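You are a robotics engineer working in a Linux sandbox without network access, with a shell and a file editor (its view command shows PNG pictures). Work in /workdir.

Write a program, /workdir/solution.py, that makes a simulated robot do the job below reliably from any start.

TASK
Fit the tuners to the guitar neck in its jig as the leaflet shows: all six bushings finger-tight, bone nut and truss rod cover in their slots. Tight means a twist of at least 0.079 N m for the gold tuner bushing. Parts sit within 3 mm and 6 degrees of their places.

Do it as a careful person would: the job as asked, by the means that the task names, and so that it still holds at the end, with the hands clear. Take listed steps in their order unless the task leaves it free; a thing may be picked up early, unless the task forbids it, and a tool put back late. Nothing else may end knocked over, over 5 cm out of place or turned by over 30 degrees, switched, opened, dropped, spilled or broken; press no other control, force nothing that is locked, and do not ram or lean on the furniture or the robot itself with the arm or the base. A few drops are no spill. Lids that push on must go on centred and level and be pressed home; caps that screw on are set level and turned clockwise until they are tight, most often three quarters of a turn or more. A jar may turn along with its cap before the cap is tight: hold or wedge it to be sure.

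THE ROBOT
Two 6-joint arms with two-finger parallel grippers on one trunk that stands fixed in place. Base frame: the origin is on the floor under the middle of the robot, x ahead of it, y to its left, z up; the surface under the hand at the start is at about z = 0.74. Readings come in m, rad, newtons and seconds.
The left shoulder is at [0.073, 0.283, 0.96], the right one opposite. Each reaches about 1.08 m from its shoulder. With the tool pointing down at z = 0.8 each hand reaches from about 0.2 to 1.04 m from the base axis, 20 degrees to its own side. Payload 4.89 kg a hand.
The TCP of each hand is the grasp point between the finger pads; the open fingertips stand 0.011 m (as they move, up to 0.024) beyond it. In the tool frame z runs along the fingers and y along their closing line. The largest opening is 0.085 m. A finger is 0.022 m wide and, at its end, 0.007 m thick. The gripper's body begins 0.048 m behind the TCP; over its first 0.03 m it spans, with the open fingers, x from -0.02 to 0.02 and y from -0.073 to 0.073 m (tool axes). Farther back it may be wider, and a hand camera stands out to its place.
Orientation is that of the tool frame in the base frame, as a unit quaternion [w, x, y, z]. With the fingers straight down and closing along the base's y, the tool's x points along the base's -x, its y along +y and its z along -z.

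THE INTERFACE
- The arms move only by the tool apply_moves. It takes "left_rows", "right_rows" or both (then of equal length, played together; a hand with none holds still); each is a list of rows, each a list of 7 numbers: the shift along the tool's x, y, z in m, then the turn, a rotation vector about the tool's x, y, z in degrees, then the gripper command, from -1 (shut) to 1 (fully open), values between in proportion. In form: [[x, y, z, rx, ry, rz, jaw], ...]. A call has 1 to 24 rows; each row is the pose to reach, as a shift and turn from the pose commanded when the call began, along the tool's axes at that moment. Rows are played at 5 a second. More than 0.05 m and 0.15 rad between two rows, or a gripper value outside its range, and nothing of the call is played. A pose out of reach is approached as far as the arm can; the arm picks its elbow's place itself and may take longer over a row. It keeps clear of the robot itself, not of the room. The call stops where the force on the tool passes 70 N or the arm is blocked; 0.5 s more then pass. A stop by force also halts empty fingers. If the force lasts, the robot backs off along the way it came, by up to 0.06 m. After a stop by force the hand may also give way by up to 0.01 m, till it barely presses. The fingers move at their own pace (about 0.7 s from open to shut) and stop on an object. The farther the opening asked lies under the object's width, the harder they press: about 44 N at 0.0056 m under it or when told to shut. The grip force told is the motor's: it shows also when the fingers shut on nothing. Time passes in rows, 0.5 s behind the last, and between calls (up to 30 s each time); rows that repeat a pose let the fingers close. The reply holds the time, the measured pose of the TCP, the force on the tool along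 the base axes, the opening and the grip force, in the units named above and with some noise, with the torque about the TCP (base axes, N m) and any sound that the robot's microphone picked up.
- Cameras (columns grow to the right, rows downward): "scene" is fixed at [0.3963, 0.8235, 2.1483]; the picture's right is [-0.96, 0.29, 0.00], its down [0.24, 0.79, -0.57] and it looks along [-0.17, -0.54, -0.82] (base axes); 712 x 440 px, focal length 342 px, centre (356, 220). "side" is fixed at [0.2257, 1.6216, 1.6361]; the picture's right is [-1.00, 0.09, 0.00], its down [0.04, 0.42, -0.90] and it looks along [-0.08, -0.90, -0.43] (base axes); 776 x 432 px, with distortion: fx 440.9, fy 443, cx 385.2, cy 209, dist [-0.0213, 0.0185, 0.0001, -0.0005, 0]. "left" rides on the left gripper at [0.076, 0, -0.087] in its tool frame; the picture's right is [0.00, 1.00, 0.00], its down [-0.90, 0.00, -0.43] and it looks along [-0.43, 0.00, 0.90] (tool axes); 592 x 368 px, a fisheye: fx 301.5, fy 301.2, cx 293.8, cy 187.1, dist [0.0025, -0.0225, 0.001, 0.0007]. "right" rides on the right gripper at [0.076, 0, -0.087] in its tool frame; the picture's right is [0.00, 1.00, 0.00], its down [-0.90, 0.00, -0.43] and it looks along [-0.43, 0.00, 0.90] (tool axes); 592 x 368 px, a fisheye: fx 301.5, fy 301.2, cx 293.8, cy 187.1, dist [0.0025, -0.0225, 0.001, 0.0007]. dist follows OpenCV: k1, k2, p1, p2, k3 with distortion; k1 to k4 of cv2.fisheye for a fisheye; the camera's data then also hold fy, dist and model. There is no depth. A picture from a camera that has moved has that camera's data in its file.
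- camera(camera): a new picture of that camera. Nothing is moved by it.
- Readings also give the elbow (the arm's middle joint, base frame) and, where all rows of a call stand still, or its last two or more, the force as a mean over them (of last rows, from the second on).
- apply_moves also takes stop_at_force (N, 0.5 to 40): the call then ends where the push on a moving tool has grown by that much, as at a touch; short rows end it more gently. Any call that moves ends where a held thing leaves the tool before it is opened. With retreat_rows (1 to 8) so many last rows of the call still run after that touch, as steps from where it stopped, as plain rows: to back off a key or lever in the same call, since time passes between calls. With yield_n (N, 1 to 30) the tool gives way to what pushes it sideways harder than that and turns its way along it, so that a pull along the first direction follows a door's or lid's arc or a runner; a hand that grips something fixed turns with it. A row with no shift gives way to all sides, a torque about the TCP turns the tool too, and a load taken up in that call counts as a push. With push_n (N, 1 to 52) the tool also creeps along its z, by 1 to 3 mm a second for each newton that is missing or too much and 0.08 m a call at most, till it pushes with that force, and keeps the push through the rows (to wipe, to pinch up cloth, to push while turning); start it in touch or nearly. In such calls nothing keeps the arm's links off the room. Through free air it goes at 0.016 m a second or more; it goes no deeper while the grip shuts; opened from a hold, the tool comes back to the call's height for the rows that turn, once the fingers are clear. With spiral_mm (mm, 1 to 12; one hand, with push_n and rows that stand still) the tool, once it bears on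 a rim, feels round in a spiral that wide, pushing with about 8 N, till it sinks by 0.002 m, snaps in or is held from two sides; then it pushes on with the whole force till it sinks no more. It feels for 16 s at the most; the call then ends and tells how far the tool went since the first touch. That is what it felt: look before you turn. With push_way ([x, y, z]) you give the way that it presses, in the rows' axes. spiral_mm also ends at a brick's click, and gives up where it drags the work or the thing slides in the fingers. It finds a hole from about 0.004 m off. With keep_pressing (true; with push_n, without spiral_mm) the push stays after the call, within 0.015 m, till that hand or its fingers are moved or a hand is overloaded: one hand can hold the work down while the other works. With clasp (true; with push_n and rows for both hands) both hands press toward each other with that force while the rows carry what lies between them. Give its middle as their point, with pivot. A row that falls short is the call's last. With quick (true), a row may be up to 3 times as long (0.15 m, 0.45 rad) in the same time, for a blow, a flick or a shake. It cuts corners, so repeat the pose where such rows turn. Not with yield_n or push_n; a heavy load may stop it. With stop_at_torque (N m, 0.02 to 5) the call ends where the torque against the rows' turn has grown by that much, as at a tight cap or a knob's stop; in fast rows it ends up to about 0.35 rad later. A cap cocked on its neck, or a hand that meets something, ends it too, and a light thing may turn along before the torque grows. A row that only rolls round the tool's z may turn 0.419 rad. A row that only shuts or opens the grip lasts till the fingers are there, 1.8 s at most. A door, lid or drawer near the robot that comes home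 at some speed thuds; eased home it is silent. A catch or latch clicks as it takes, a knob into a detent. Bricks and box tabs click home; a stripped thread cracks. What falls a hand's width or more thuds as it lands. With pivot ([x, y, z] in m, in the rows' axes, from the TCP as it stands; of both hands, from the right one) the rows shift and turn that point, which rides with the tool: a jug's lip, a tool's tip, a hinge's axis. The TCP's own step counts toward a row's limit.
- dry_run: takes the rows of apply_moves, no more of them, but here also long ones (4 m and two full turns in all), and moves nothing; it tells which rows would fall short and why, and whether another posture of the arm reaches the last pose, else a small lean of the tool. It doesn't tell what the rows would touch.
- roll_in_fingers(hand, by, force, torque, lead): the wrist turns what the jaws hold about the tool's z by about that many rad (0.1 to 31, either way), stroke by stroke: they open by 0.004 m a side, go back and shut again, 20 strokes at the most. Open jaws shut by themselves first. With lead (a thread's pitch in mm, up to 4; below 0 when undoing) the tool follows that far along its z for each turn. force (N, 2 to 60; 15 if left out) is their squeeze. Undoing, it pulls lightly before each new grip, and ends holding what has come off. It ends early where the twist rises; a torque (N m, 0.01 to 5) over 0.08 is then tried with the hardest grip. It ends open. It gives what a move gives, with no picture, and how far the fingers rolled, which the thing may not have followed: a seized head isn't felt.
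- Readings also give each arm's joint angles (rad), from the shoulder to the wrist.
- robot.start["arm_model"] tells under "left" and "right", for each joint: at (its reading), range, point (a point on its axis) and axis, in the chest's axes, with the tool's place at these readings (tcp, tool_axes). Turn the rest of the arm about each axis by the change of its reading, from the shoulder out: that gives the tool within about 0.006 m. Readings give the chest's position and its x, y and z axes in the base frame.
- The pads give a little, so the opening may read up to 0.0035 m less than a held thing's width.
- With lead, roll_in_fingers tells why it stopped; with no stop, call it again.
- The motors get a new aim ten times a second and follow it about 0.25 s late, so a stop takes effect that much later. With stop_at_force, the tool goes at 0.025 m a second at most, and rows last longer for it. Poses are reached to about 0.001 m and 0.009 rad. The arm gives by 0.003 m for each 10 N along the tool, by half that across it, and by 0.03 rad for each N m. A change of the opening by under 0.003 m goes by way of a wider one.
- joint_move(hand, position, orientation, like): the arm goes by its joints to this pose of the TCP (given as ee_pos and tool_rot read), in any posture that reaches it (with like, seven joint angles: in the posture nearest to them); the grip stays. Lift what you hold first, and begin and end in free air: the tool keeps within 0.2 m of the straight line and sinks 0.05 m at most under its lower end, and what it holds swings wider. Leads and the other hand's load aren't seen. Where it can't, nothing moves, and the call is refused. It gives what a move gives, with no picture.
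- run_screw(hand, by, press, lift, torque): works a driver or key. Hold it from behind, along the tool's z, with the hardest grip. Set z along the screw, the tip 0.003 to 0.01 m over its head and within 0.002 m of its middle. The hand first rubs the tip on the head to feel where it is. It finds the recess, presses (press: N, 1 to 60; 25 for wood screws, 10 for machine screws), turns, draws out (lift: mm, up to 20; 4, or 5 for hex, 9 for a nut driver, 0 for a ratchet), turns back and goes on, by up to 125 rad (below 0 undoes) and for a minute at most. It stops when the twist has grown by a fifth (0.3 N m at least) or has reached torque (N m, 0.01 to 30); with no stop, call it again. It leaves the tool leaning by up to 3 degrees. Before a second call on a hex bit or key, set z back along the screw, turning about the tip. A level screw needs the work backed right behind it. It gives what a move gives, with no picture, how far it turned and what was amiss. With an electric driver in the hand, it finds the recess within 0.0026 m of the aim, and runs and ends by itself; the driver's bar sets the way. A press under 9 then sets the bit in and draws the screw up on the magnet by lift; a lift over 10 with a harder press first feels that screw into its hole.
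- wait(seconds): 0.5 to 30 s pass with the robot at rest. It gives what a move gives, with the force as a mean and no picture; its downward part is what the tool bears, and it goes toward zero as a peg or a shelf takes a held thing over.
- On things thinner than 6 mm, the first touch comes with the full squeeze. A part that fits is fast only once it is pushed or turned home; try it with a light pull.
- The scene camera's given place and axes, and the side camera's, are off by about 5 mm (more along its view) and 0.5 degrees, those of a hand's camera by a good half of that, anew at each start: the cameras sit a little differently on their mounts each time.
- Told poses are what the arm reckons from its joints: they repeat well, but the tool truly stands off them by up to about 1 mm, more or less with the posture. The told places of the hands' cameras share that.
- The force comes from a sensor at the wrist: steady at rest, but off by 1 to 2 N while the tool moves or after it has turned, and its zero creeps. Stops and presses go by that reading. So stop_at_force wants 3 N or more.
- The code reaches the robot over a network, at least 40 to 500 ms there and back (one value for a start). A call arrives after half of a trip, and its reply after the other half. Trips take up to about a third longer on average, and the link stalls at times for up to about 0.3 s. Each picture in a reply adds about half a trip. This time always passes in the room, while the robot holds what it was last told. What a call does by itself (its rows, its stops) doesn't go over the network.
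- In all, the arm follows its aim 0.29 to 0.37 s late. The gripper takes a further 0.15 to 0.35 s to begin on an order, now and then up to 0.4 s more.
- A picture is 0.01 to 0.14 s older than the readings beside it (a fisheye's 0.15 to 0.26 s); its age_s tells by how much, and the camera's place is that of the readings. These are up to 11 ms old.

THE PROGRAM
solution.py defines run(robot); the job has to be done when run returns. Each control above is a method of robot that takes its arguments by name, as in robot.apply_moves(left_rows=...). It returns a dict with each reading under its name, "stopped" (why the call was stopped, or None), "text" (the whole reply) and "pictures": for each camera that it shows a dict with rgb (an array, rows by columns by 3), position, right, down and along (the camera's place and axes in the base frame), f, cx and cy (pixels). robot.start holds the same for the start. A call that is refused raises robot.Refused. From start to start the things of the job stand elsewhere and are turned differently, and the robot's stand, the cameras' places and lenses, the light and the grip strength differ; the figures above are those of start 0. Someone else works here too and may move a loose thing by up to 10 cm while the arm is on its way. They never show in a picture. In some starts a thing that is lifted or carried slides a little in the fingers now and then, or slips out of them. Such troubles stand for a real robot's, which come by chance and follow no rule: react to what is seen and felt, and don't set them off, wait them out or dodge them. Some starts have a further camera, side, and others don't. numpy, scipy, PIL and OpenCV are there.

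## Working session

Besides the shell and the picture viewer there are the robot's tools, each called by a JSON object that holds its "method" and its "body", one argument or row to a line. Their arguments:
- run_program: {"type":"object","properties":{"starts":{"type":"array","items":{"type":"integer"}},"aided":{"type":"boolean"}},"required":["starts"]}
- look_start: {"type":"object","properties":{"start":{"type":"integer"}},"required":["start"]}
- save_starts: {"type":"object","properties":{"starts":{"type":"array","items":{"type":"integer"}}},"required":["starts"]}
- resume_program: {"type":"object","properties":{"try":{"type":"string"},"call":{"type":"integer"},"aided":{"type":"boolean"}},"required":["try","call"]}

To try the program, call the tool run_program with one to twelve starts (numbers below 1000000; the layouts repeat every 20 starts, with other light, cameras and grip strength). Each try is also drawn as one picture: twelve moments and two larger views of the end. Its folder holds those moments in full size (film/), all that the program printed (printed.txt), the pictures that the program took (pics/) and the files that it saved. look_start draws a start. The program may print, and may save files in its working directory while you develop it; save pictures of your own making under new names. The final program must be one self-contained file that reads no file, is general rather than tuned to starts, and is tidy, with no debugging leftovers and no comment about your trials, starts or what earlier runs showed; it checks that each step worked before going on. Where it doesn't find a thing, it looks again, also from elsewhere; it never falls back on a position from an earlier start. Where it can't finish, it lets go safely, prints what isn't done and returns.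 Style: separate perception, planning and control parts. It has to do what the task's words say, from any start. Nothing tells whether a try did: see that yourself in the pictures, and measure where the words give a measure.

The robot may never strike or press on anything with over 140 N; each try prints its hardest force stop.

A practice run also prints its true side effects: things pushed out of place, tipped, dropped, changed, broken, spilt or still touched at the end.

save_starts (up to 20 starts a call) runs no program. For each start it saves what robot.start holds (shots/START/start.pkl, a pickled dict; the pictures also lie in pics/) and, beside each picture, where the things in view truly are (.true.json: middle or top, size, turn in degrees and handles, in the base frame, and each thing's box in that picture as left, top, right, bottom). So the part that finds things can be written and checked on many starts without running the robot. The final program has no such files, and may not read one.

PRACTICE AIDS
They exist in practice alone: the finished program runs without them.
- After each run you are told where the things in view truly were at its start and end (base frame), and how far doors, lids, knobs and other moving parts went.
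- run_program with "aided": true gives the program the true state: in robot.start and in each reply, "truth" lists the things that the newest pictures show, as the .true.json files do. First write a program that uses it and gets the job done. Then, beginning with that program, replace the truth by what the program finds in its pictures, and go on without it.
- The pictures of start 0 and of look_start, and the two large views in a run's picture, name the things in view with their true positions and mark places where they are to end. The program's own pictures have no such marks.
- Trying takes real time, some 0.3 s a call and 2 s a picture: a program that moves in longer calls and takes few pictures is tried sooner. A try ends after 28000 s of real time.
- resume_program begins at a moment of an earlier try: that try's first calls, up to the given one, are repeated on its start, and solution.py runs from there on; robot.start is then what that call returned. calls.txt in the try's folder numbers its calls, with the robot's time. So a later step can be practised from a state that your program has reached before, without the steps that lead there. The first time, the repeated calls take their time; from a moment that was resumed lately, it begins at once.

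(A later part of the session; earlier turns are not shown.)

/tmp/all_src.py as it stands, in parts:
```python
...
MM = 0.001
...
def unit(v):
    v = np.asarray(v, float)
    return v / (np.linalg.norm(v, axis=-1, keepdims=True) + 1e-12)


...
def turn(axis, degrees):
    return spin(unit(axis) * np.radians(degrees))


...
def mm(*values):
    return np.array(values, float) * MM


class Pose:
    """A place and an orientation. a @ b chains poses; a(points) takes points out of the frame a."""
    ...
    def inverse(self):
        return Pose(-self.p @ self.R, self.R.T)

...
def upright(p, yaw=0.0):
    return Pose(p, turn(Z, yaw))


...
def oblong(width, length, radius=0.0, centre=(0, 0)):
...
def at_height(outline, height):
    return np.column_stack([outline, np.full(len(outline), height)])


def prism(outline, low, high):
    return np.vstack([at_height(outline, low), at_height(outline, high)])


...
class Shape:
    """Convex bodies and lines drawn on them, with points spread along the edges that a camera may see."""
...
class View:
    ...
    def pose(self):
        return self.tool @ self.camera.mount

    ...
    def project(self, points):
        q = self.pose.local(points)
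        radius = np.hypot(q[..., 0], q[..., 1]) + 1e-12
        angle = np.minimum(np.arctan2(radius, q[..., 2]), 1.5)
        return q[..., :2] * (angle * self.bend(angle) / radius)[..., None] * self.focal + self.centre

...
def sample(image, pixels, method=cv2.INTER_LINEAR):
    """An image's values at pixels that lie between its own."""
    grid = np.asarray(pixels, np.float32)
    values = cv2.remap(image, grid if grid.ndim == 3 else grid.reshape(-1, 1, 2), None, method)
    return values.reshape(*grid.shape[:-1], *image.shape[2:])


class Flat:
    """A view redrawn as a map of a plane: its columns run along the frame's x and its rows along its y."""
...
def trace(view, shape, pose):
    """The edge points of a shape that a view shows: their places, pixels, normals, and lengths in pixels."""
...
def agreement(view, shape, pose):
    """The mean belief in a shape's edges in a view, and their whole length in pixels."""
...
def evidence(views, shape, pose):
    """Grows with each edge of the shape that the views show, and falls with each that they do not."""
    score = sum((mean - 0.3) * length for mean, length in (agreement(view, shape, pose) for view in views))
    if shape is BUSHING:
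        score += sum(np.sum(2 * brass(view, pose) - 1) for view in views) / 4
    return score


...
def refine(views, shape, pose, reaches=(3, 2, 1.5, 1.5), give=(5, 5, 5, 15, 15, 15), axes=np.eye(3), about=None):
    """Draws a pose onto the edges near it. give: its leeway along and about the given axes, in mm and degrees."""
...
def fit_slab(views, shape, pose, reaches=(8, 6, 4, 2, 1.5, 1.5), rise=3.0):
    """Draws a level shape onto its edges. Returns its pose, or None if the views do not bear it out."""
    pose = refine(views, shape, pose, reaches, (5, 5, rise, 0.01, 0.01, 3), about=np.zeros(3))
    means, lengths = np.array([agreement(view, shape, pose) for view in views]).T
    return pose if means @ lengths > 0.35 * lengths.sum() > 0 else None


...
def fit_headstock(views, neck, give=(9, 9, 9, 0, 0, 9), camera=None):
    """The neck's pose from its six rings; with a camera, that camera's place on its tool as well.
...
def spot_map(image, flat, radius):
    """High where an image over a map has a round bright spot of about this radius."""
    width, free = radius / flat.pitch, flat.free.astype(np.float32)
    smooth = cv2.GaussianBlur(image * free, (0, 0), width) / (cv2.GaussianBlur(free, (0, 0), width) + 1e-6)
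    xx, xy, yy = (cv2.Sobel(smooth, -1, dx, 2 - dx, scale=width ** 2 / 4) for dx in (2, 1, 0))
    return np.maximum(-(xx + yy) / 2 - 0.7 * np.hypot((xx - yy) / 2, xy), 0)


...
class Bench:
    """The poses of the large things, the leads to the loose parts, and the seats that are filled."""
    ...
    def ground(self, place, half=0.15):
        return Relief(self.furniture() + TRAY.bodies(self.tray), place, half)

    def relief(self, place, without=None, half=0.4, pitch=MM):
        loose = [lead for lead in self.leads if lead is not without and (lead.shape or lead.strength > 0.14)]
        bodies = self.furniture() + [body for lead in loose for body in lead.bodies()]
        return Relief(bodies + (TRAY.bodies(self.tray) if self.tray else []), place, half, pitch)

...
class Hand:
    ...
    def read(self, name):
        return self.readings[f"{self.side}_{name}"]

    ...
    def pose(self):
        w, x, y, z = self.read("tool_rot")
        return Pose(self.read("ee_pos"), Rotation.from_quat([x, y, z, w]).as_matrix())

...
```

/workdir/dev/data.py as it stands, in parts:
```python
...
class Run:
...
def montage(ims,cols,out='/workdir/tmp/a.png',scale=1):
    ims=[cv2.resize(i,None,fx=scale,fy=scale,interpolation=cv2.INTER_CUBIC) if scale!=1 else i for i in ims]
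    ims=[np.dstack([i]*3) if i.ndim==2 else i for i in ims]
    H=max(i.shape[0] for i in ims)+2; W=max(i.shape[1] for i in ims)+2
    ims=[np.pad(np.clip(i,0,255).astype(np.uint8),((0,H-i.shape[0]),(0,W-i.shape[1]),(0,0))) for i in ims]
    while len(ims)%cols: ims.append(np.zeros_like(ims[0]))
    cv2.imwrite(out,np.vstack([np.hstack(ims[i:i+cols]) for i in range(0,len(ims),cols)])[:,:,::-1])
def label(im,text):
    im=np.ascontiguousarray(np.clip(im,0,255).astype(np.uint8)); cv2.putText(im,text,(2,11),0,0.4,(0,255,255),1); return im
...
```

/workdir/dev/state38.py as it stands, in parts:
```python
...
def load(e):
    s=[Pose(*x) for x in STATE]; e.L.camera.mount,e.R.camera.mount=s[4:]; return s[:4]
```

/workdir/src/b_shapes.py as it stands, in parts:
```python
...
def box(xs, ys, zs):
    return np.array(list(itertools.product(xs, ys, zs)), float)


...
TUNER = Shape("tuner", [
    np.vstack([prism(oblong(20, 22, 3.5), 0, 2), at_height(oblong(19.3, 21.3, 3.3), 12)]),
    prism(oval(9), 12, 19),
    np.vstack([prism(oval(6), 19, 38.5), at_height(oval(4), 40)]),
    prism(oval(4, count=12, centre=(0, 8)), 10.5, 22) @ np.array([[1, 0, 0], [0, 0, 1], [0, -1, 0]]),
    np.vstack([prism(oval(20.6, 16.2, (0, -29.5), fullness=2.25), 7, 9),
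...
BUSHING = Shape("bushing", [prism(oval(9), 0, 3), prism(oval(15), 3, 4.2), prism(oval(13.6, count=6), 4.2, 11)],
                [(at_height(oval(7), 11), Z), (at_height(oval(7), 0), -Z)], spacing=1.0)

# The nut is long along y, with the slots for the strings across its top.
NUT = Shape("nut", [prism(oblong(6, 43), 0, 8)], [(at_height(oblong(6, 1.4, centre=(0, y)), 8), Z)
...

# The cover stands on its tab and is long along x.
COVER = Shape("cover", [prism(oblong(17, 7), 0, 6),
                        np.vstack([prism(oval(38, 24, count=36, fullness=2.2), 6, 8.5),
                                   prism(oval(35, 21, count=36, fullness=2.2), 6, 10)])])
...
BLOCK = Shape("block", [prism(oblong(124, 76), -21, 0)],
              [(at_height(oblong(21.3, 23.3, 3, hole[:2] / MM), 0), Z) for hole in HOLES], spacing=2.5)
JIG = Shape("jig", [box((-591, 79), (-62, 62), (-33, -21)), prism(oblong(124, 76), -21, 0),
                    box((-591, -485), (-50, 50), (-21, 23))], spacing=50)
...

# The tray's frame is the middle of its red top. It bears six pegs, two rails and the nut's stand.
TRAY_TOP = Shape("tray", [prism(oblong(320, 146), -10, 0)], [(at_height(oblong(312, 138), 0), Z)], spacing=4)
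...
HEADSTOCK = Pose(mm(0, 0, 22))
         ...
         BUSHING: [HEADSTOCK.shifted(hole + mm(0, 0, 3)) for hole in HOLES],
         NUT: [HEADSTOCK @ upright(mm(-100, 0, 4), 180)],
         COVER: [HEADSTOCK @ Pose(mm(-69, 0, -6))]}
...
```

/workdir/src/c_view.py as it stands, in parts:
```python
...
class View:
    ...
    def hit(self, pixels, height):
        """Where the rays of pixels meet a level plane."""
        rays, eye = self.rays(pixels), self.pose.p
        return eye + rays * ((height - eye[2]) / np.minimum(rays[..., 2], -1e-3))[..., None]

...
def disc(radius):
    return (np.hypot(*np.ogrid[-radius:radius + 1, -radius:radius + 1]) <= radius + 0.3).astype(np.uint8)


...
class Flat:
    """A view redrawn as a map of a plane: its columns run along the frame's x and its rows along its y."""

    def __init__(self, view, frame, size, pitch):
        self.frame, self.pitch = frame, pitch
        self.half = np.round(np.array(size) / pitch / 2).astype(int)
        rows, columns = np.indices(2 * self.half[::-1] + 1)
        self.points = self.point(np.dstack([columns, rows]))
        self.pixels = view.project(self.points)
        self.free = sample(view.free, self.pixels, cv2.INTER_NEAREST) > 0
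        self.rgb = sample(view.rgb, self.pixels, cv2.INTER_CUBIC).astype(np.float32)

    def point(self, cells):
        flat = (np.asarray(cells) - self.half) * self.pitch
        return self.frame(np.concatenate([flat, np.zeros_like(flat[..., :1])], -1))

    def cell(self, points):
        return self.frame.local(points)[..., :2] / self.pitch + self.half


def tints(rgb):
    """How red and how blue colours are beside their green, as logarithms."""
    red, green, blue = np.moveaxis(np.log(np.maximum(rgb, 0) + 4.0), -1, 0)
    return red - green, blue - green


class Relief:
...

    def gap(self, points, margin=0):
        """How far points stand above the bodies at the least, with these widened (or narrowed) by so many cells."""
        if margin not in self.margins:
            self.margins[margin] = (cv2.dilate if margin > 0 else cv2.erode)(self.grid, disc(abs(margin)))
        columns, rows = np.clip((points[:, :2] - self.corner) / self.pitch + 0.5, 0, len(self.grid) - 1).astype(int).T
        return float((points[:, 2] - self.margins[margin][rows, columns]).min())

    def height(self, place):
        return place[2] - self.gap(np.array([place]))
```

View /workdir/tmp/a.png

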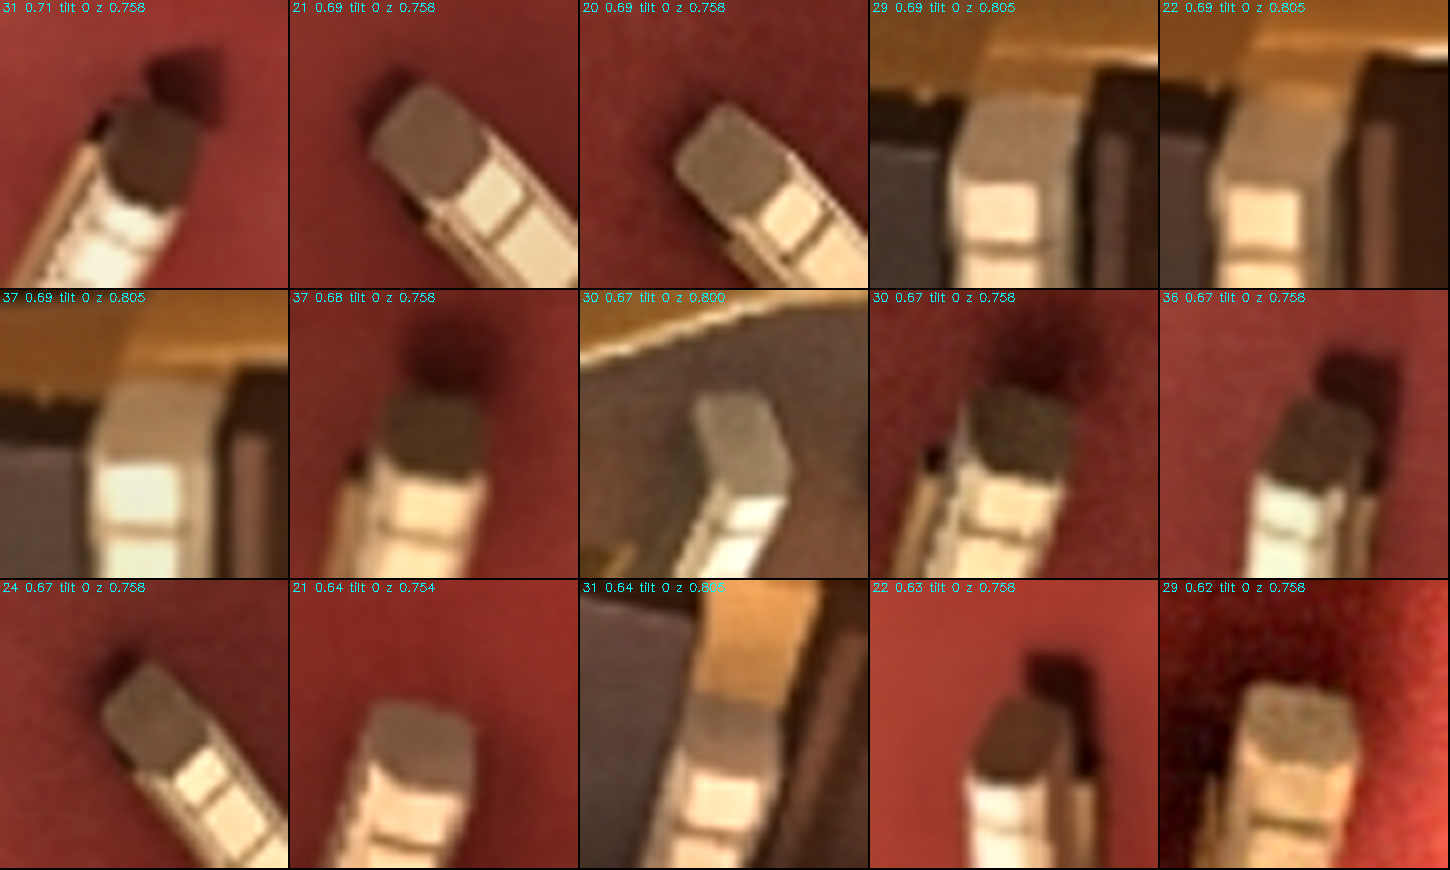

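```bash
cd /workdir && cat > /tmp/n4.py <<'E'
exec(open('/workdir/dev/data.py').read())
import glob
def make(sh,tw,H,bc=0.3):
    return Shape('nut',[np.vstack([prism(oblong(6,43),bc,sh),at_height(oblong(6-2*bc,43),0),at_height(oblong(tw,43),H)])],[(at_height(oblong(tw,0.8,centre=(0,y)),H),Z) for y in np.arange(-17.5,18,7)])
D=[]
for f in sorted(glob.glob('runs/022_*'))+['runs/020_start38']:
    r=Run(f); G={}
    for v in r.views:
        for t in v.truth:
            if 'bone' in t['name'] and 'hold' not in v.tag and v.tag.count('survey')==0 and t['tilt']==0:
                c=np.array(t['centre']); px=v.project(c)
                if np.linalg.norm(v.pose.p-c)<0.2 and sample(v.free,px[None],cv2.INTER_NEAREST)[0] and 60<px[0]<530 and 50<px[1]<320 and v.side=='left' and (c[2]<0.77 or abs(c[2]-0.805)<0.001): G.setdefault((tuple(c),t['yaw']),[]).append(v)
    for (c,y),vs in G.items():
        if len(vs)>=2: D.append((f[-2:],np.array(c),y,vs[:5]))
def fits(S): return [refine(vs,S,upright(c-mm(0,0,4.4),y),(3,2,1.5,1.5),(2,2,2,.01,.01,3)) for n,c,y,vs in D]
for p in [(7.8,4.4,8.6),(7,4,9),(6,4,9),(6,4,8.7),(5,4,9),(6.5,4.2,8.8),(6.5,3.8,8.8)]:
    S=make(*p); P=fits(S); print(p,np.mean([evidence(d[3],S,q)/len(d[3]) for d,q in zip(D,P)]).round(1),np.median([q.p[2] for q in P if q.p[2]<0.76]).round(4),np.median([q.p[2] for q in P if q.p[2]>0.76]).round(4))
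S=make(6.5,4.2,8.8); P=fits(S); acc=[0,0]; W=[0,0]
for (n,c,y,vs),q in zip(D,P):
    for v in vs:
        for s in(1,-1):
            ax=q.R[:,1]*s; d=unit(v.pose.p-q.p)@ax
            if d>0.45:
                fr=Pose(q(mm(0,21.5*s,4.5)),np.column_stack([q.R[:,0],-Z,np.cross(q.R[:,0],-Z)])); fl=Flat(v,fr,(0.012,0.014),0.04*MM); k=int(c[2]>0.77)
                g=fl.rgb/fl.rgb[150:200,125:175].mean((0,1))*110; acc[k]=acc[k]+g*d**4; W[k]+=d**4
ims=[]
for a,w in zip(acc,W):
    im=np.ascontiguousarray(np.clip(a/w,0,255).astype(np.uint8))
    for x in range(-5,6):
        for z in range(-2,12): cv2.circle(im,(int(150+x*25),int(175-(z-4.5)*25)),1,(0,255,255) if z%5==0 or x==0 else (0,0,255),-1)
    ims.append(im)
montage(ims,2,scale=1.5)
E
python /tmp/n4.py
```

```text
(7.8, 4.4, 8.6) 90.7 0.7541 0.8008
(7, 4, 9) 84.3 0.7542 0.8007
(6, 4, 9) 79.9 0.754 0.8007
(6, 4, 8.7) 80.2 0.7543 0.8009
(5, 4, 9) 76.0 0.754 0.8007
(6.5, 4.2, 8.8) 82.8 0.7542 0.8008
(6.5, 3.8, 8.8) 80.0 0.7543 0.8008
```

View /workdir/tmp/a.png

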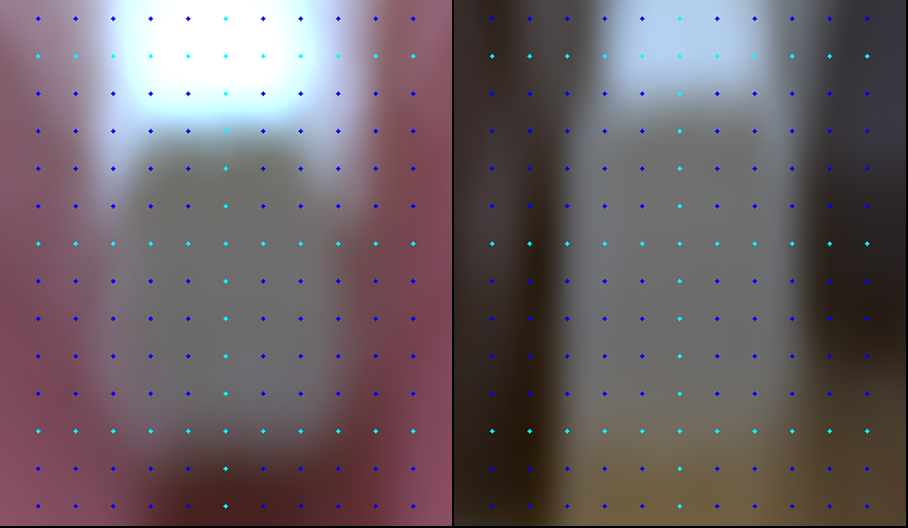

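```bash
cd /workdir && cp -r src /tmp/src_022 && python - <<'E'
import re
p='src/b_shapes.py'; s=open(p).read()
a=s.index("# The nut is long along y"); b=s.index("# The cover stands on its tab")
s=s[:a]+'''# The nut is long along y, with sloping shoulders and the slots for the strings across its top.
NUT = Shape("nut", [np.vstack([prism(oblong(6, 43), 0, 6), at_height(oblong(4.2, 43), 8.6)])],
            [(at_height(oblong(4.2, 0.8, centre=(0, y)), 8.6), Z) for y in np.arange(-17.5, 18, 7)])

'''+s[b:]
a=s.index('JIG = Shape("jig"'); b=s.index("# The tray's frame is")
s=s[:a]+'''PLANK = Shape("plank", [box((-591, 79), (-62, 62), (-33, -21))], spacing=4)
JIG = Shape("jig", [PLANK.corners / MM, BLOCK.corners / MM, box((-591, -485), (-50, 50), (-21, 23))], spacing=50)
BOARD = Shape("board", [box((-591, 79), (-45, 45), (-38, -26)), box((-40, 0), (-36, 36), (-26, -14)),
                        box((-571, -440), (-36, 36), (-26, -14))], spacing=50)

# The headstock's face has a pale binding round it and a pale rim round the cover's slot.
BINDING = np.array([(-90, 21.6), (-80, 25.2), (-70, 30.1), (-62, 34.7), (-52, 36.6), (0, 35), (50, 35.9), (59, 34.4),
                    (64, 29.6), (67.5, 20), (69.9, 5)])
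FACE = Shape("face", [prism(oblong(21.1, 11, centre=(-69, 0)), -0.1, 0)],
             [(at_height(outline, 0), Z)
              for outline in (oblong(18.5, 8.3, centre=(-69, 0)), np.vstack([BINDING, BINDING[::-1] * (1, -1)]))])
FRETBOARD = Shape("fretboard", [np.vstack([box((-103.4,), (-22, 22), (5.3, 10.5)), box((-571,), (-29, 29), (5.3, 10.5))])],
                  [(at_height(oblong(1.8, 42, centre=(648 * 2 ** (-fret / 12) - 751.4, 0)), 11), Z) for fret in range(1, 13)],
                  spacing=3)
NECK = Shape("neck", [np.vstack([box((-60, 71), (-37.5, 37.5), (-14, 0)), box((-90,), (-22, 22), (-14, 0))]),
                      box((-96.6, -91), (-22, 22), (-14, 9)), box((-104, -96), (-22, 22), (-14, 5.3)),
                      np.vstack([FRETBOARD.corners, FRETBOARD.corners - mm(0, 0, 19)]) / MM], spacing=50)

'''+s[b:]
s=s.replace("upright(mm(-100, 0, 4), 180)","upright(mm(-100, 0, 5.3), 180)")
open(p,'w').write(s)
E
cat > /tmp/f1.py <<'E'
exec(open('/workdir/dev/data.py').read())
import glob
def outer():
    B=BINDING; n=unit(np.gradient(B,axis=0)@[[0,1],[-1,0]]); O=B+1.2*n
    return Shape("face", [prism(oblong(21.1, 11, centre=(-69, 0)), -0.1, 0)],[(at_height(o,0),Z) for o in (oblong(18.5, 8.3, centre=(-69, 0)), np.vstack([B,B[::-1]*(1,-1)]),np.vstack([O,O[::-1]*(1,-1)]))])
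F2=outer()
rng=np.random.default_rng(0)
E={0:[],1:[]}; EB=[]
for f in sorted(glob.glob('runs/022_*')):
    if f[-2:] in('28','39','36','20'): continue
    r=Run(f); T=open(f+'/trace.txt').read()
    J=[upright(np.array(m[0].split(),float),float(m[1])) for m in re.findall(r'< jig  = P\(\[(.*?)\] yaw (\S+)',T)]
    n=J[-1]@HEADSTOCK
    vs=[v for v in r.views if 'fit_neck/jig' in v.tag and v.side=='left'][-3:]; n=fit_headstock(vs,n,(4,4,4,0,0,2)); c0=vs[-1].d['call']
    groups=[vs]; G={}
    ins=[v for v in r.views if v.tag.endswith('inspect') and v.side=='left']
    k=0
    for a,b in zip([None]+ins,ins):
        if a is None or b.d['call']-a.d['call']>2: k+=1
        G.setdefault(k,[]).append(b)
    out=[]
    for g in groups+[g for g in G.values() if g[0].d['call']>c0][:8]:
        st=n@upright(rng.normal(0,0.7,3)*MM,rng.normal(0,0.4))
        for i,S in enumerate((FACE,F2)):
            q=fit_slab(g,S,st,(4,3,2,1.5,1.5)); 
            if q: d=n.inverse()@q; E[i].append([*d.p/MM,d.yaw,np.mean([agreement(v,S,q)[0] for v in g]),g is vs])
            else: print('none',f[-2:],i)
    for g in [g for g in G.values() if g[0].d['call']<c0]:
        st=J[0]@upright(rng.normal(0,0.7,3)*MM,rng.normal(0,0.4)); q=fit_slab(g,BLOCK,st,(4,3,2,1.5,1.5))
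        if q: d=J[0].inverse()@q; EB.append([*d.p/MM,d.yaw,np.mean([agreement(v,BLOCK,q)[0] for v in g])])
        else: print('noneB',f[-2:],g[0].d['call'])
for i in E:
    e=np.array(E[i]); 
    for m in(1,0): x=e[e[:,-1]==m]; print(i,m,len(x),x.mean(0),x.std(0),np.abs(x).max(0))
x=np.array(EB); print(len(x),x.mean(0),x.std(0),np.abs(x).max(0),x.min(0))
E
python /tmp/f1.py
```

```text
0 1 8 [0.163 0.019 0.405 0.07  0.62  1.   ] [0.143 0.08  0.165 0.021 0.015 0.   ] [0.43  0.147 0.649 0.107 0.637 1.   ]
0 0 63 [0.284 0.415 0.373 0.154 0.667 0.   ] [0.267 0.44  0.254 0.105 0.036 0.   ] [1.203 1.603 0.991 0.403 0.736 0.   ]
1 1 8 [ 0.089 -0.097 -0.037  0.049  0.571  1.   ] [0.111 0.045 0.168 0.027 0.009 0.   ] [0.253 0.165 0.358 0.103 0.584 1.   ]
1 0 63 [ 0.195  0.345 -0.063  0.159  0.56   0.   ] [0.201 0.43  0.26  0.115 0.019 0.   ] [0.741 1.392 0.631 0.378 0.602 0.   ]
48 [ 0.005  0.134  0.131 -0.002  0.616] [0.21  0.282 0.185 0.083 0.063] [0.557 0.921 0.601 0.175 0.723] [-0.427 -0.367 -0.301 -0.175  0.499]
```

```bash
cd /workdir && python - <<'E'
p='src/b_shapes.py'; s=open(p).read()
a=s.index('FACE = Shape("face"'); b=s.index('FRETBOARD = Shape(')
s=s[:a]+'''FACE = Shape("face", [prism(oblong(21.1, 11, centre=(-69, 0)), -0.1, 0)],
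             [(at_height(oblong(18.5, 8.3, centre=(-69, 0)), 0), Z),
              *((at_height(np.vstack([half, half[::-1] * (1, -1)]), 0), Z)
                for half in (BINDING, BINDING * (1.007, 1) + (0.6, 1.2)))])
'''+s[b:]
open(p,'w').write(s)

p='src/c_view.py'; s=open(p).read()
s=s.replace('''    """A view redrawn as a map of a plane: its columns run along the frame's x and its rows along its y."""

    def __init__(self, view, frame, size, pitch):
        self.frame, self.pitch = frame, pitch
        self.half = np.round(np.array(size) / pitch / 2).astype(int)
        rows, columns = np.indices(2 * self.half[::-1] + 1)
        self.points = self.point(np.dstack([columns, rows]))
''','''    """A view redrawn as a map of a plane, or of a relief: its columns run along the frame's x, its rows along its y."""

    def __init__(self, view, frame, size, pitch, relief=None):
        self.frame, self.pitch = frame, pitch
        self.half = np.round(np.array(size) / pitch / 2).astype(int)
        rows, columns = np.indices(2 * self.half[::-1] + 1)
        self.points = self.point(np.dstack([columns, rows]))
        if relief:
            self.points[..., 2] += relief.height(self.points)
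''')
a=s.index("    def gap(self, points, margin=0):")
s=s[:a]+'''    def height(self, points, margin=0):
        """The heights under points, with the bodies widened (or narrowed) by so many cells."""
        if margin not in self.margins:
            self.margins[margin] = (cv2.dilate if margin > 0 else cv2.erode)(self.grid, disc(abs(margin)))
        cells = np.clip((points[..., :2] - self.corner) / self.pitch + 0.5, 0, len(self.grid) - 1).astype(int)
        return self.margins[margin][cells[..., 1], cells[..., 0]]

    def gap(self, points, margin=0):
        """How far points stand above the bodies at the least."""
        return float((points[:, 2] - self.height(points, margin)).min())
'''
open(p,'w').write(s)
E
cat > /tmp/l2.py <<'E'
exec(open('/workdir/dev/data.py').read())
import glob
def bar_map(flat,pale):
    free=flat.free.astype(np.float32)
    thick=cv2.morphologyEx(pale,cv2.MORPH_OPEN,disc(1))
    best=np.zeros_like(pale); n=int(40*MM/flat.pitch); padded=cv2.copyMakeBorder(thick,n,n,n,n,cv2.BORDER_REPLICATE)
    grid=at_height(np.mgrid[-6:7,-6:7][::-1].reshape(2,-1).T,0)*flat.pitch
    for degrees in range(0,180,10):
        way=turn(Z,degrees)
        kernel=np.exp(-0.5*np.sum((grid@way/mm(3.5,1.0,1))**2,1)).reshape(13,13).astype(np.float32)
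        smooth=cv2.filter2D(padded,-1,kernel/kernel.sum())
        def at(along,across):
            c,r=np.round(way[:2,:2]@mm(along,across)/flat.pitch).astype(int)+n
            return smooth[r:r+pale.shape[0],c:c+pale.shape[1]]
        inner=np.min([at(a,0) for a in(-15,0,15)],0)
        outer=np.max([at(-31,0),at(31,0)]+[(at(-10,s)+at(10,s))/2 for s in(-9,9)],0)
        best=np.maximum(best,inner-outer)
    return best
def maps(views,place,radius,ground):
    sums,weights=0,1e-3
    for view in views:
        flat=Flat(view,Pose([*place[:2],7*MM]),(2*radius+0.06,)*2,1.25*MM,ground)
        pale=np.log(flat.rgb[...,1:].sum(2).clip(0)+20)
        spots=np.array([spot_map(np.clip(-tints(flat.rgb)[1],0,2),flat,4.5*MM),np.maximum(spot_map(pale,flat,5*MM),spot_map(pale,flat,10*MM)),bar_map(flat,pale)])
        steep=unit(view.pose.p-flat.points)[...,2]
        weight=cv2.erode(flat.free.astype(np.uint8),disc(4))*np.array([steep**8*(1.01-steep)*10,steep**10,steep**10])
        sums,weights=sums+weight*spots,weights+weight
    return (sums/weights).astype(np.float32),flat
def states(r):
    f=open(r.folder+'/states.pkl','rb'); S={}
    class U(pickle.Unpickler):
        def persistent_load(s,i): return {x.name:x for x in(TUNER,BUSHING,NUT,COVER,NECK)}[i[1:]] if i[0]=='S' else None if i[0]=='H' else globals()[i[1:]]
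    import io
    while True:
        try: n,s=pickle.load(f)
        except EOFError: break
        b=Bench(); b.__dict__.update(U(io.BytesIO(s)).load()['bench']); S[n]=b
    return S
def groups(r,key):
    G=[]
    for i,v in enumerate(r.views):
        if key(v):
            if G and G[-1][-1] is r.views[i-1]: G[-1].append(v)
            else: G.append([v])
    return G
if __name__=='__main__':
  ims=[]
  for n,call in(('30',484),('37',62),('31',425),('21',543)):
    r=Run('runs/022_start'+n); S=states(r); b=S[max(k for k in S if k<=call)]
    vs=[g for g in groups(r,lambda v:v.tag.endswith('look_round')) if g[0].d['call']>call][0]
    place=vs[0].hit(vs[0].centre+[0,10],0.76); b.leaflet=[]; t=time.time()
    M,flat=maps(vs,place,0.2,b.ground(place,0.3)); print(time.time()-t,M.max((1,2)))
    ims+=[label(Flat(vs[0],flat.frame,(0.46,0.46),1.25*MM,b.ground(place,0.3)).rgb,n)]+[m*k for m,k in zip(M,(900,900,400))]
  montage(ims,4)
E
python /tmp/l2.py
```

```text
0.31641554832458496 [0.154 0.239 1.064]
0.2880520820617676 [0.3  0.32 0.81]
0.28525543212890625 [0.298 0.379 1.657]
0.27640628814697266 [0.3   0.313 1.052]
```

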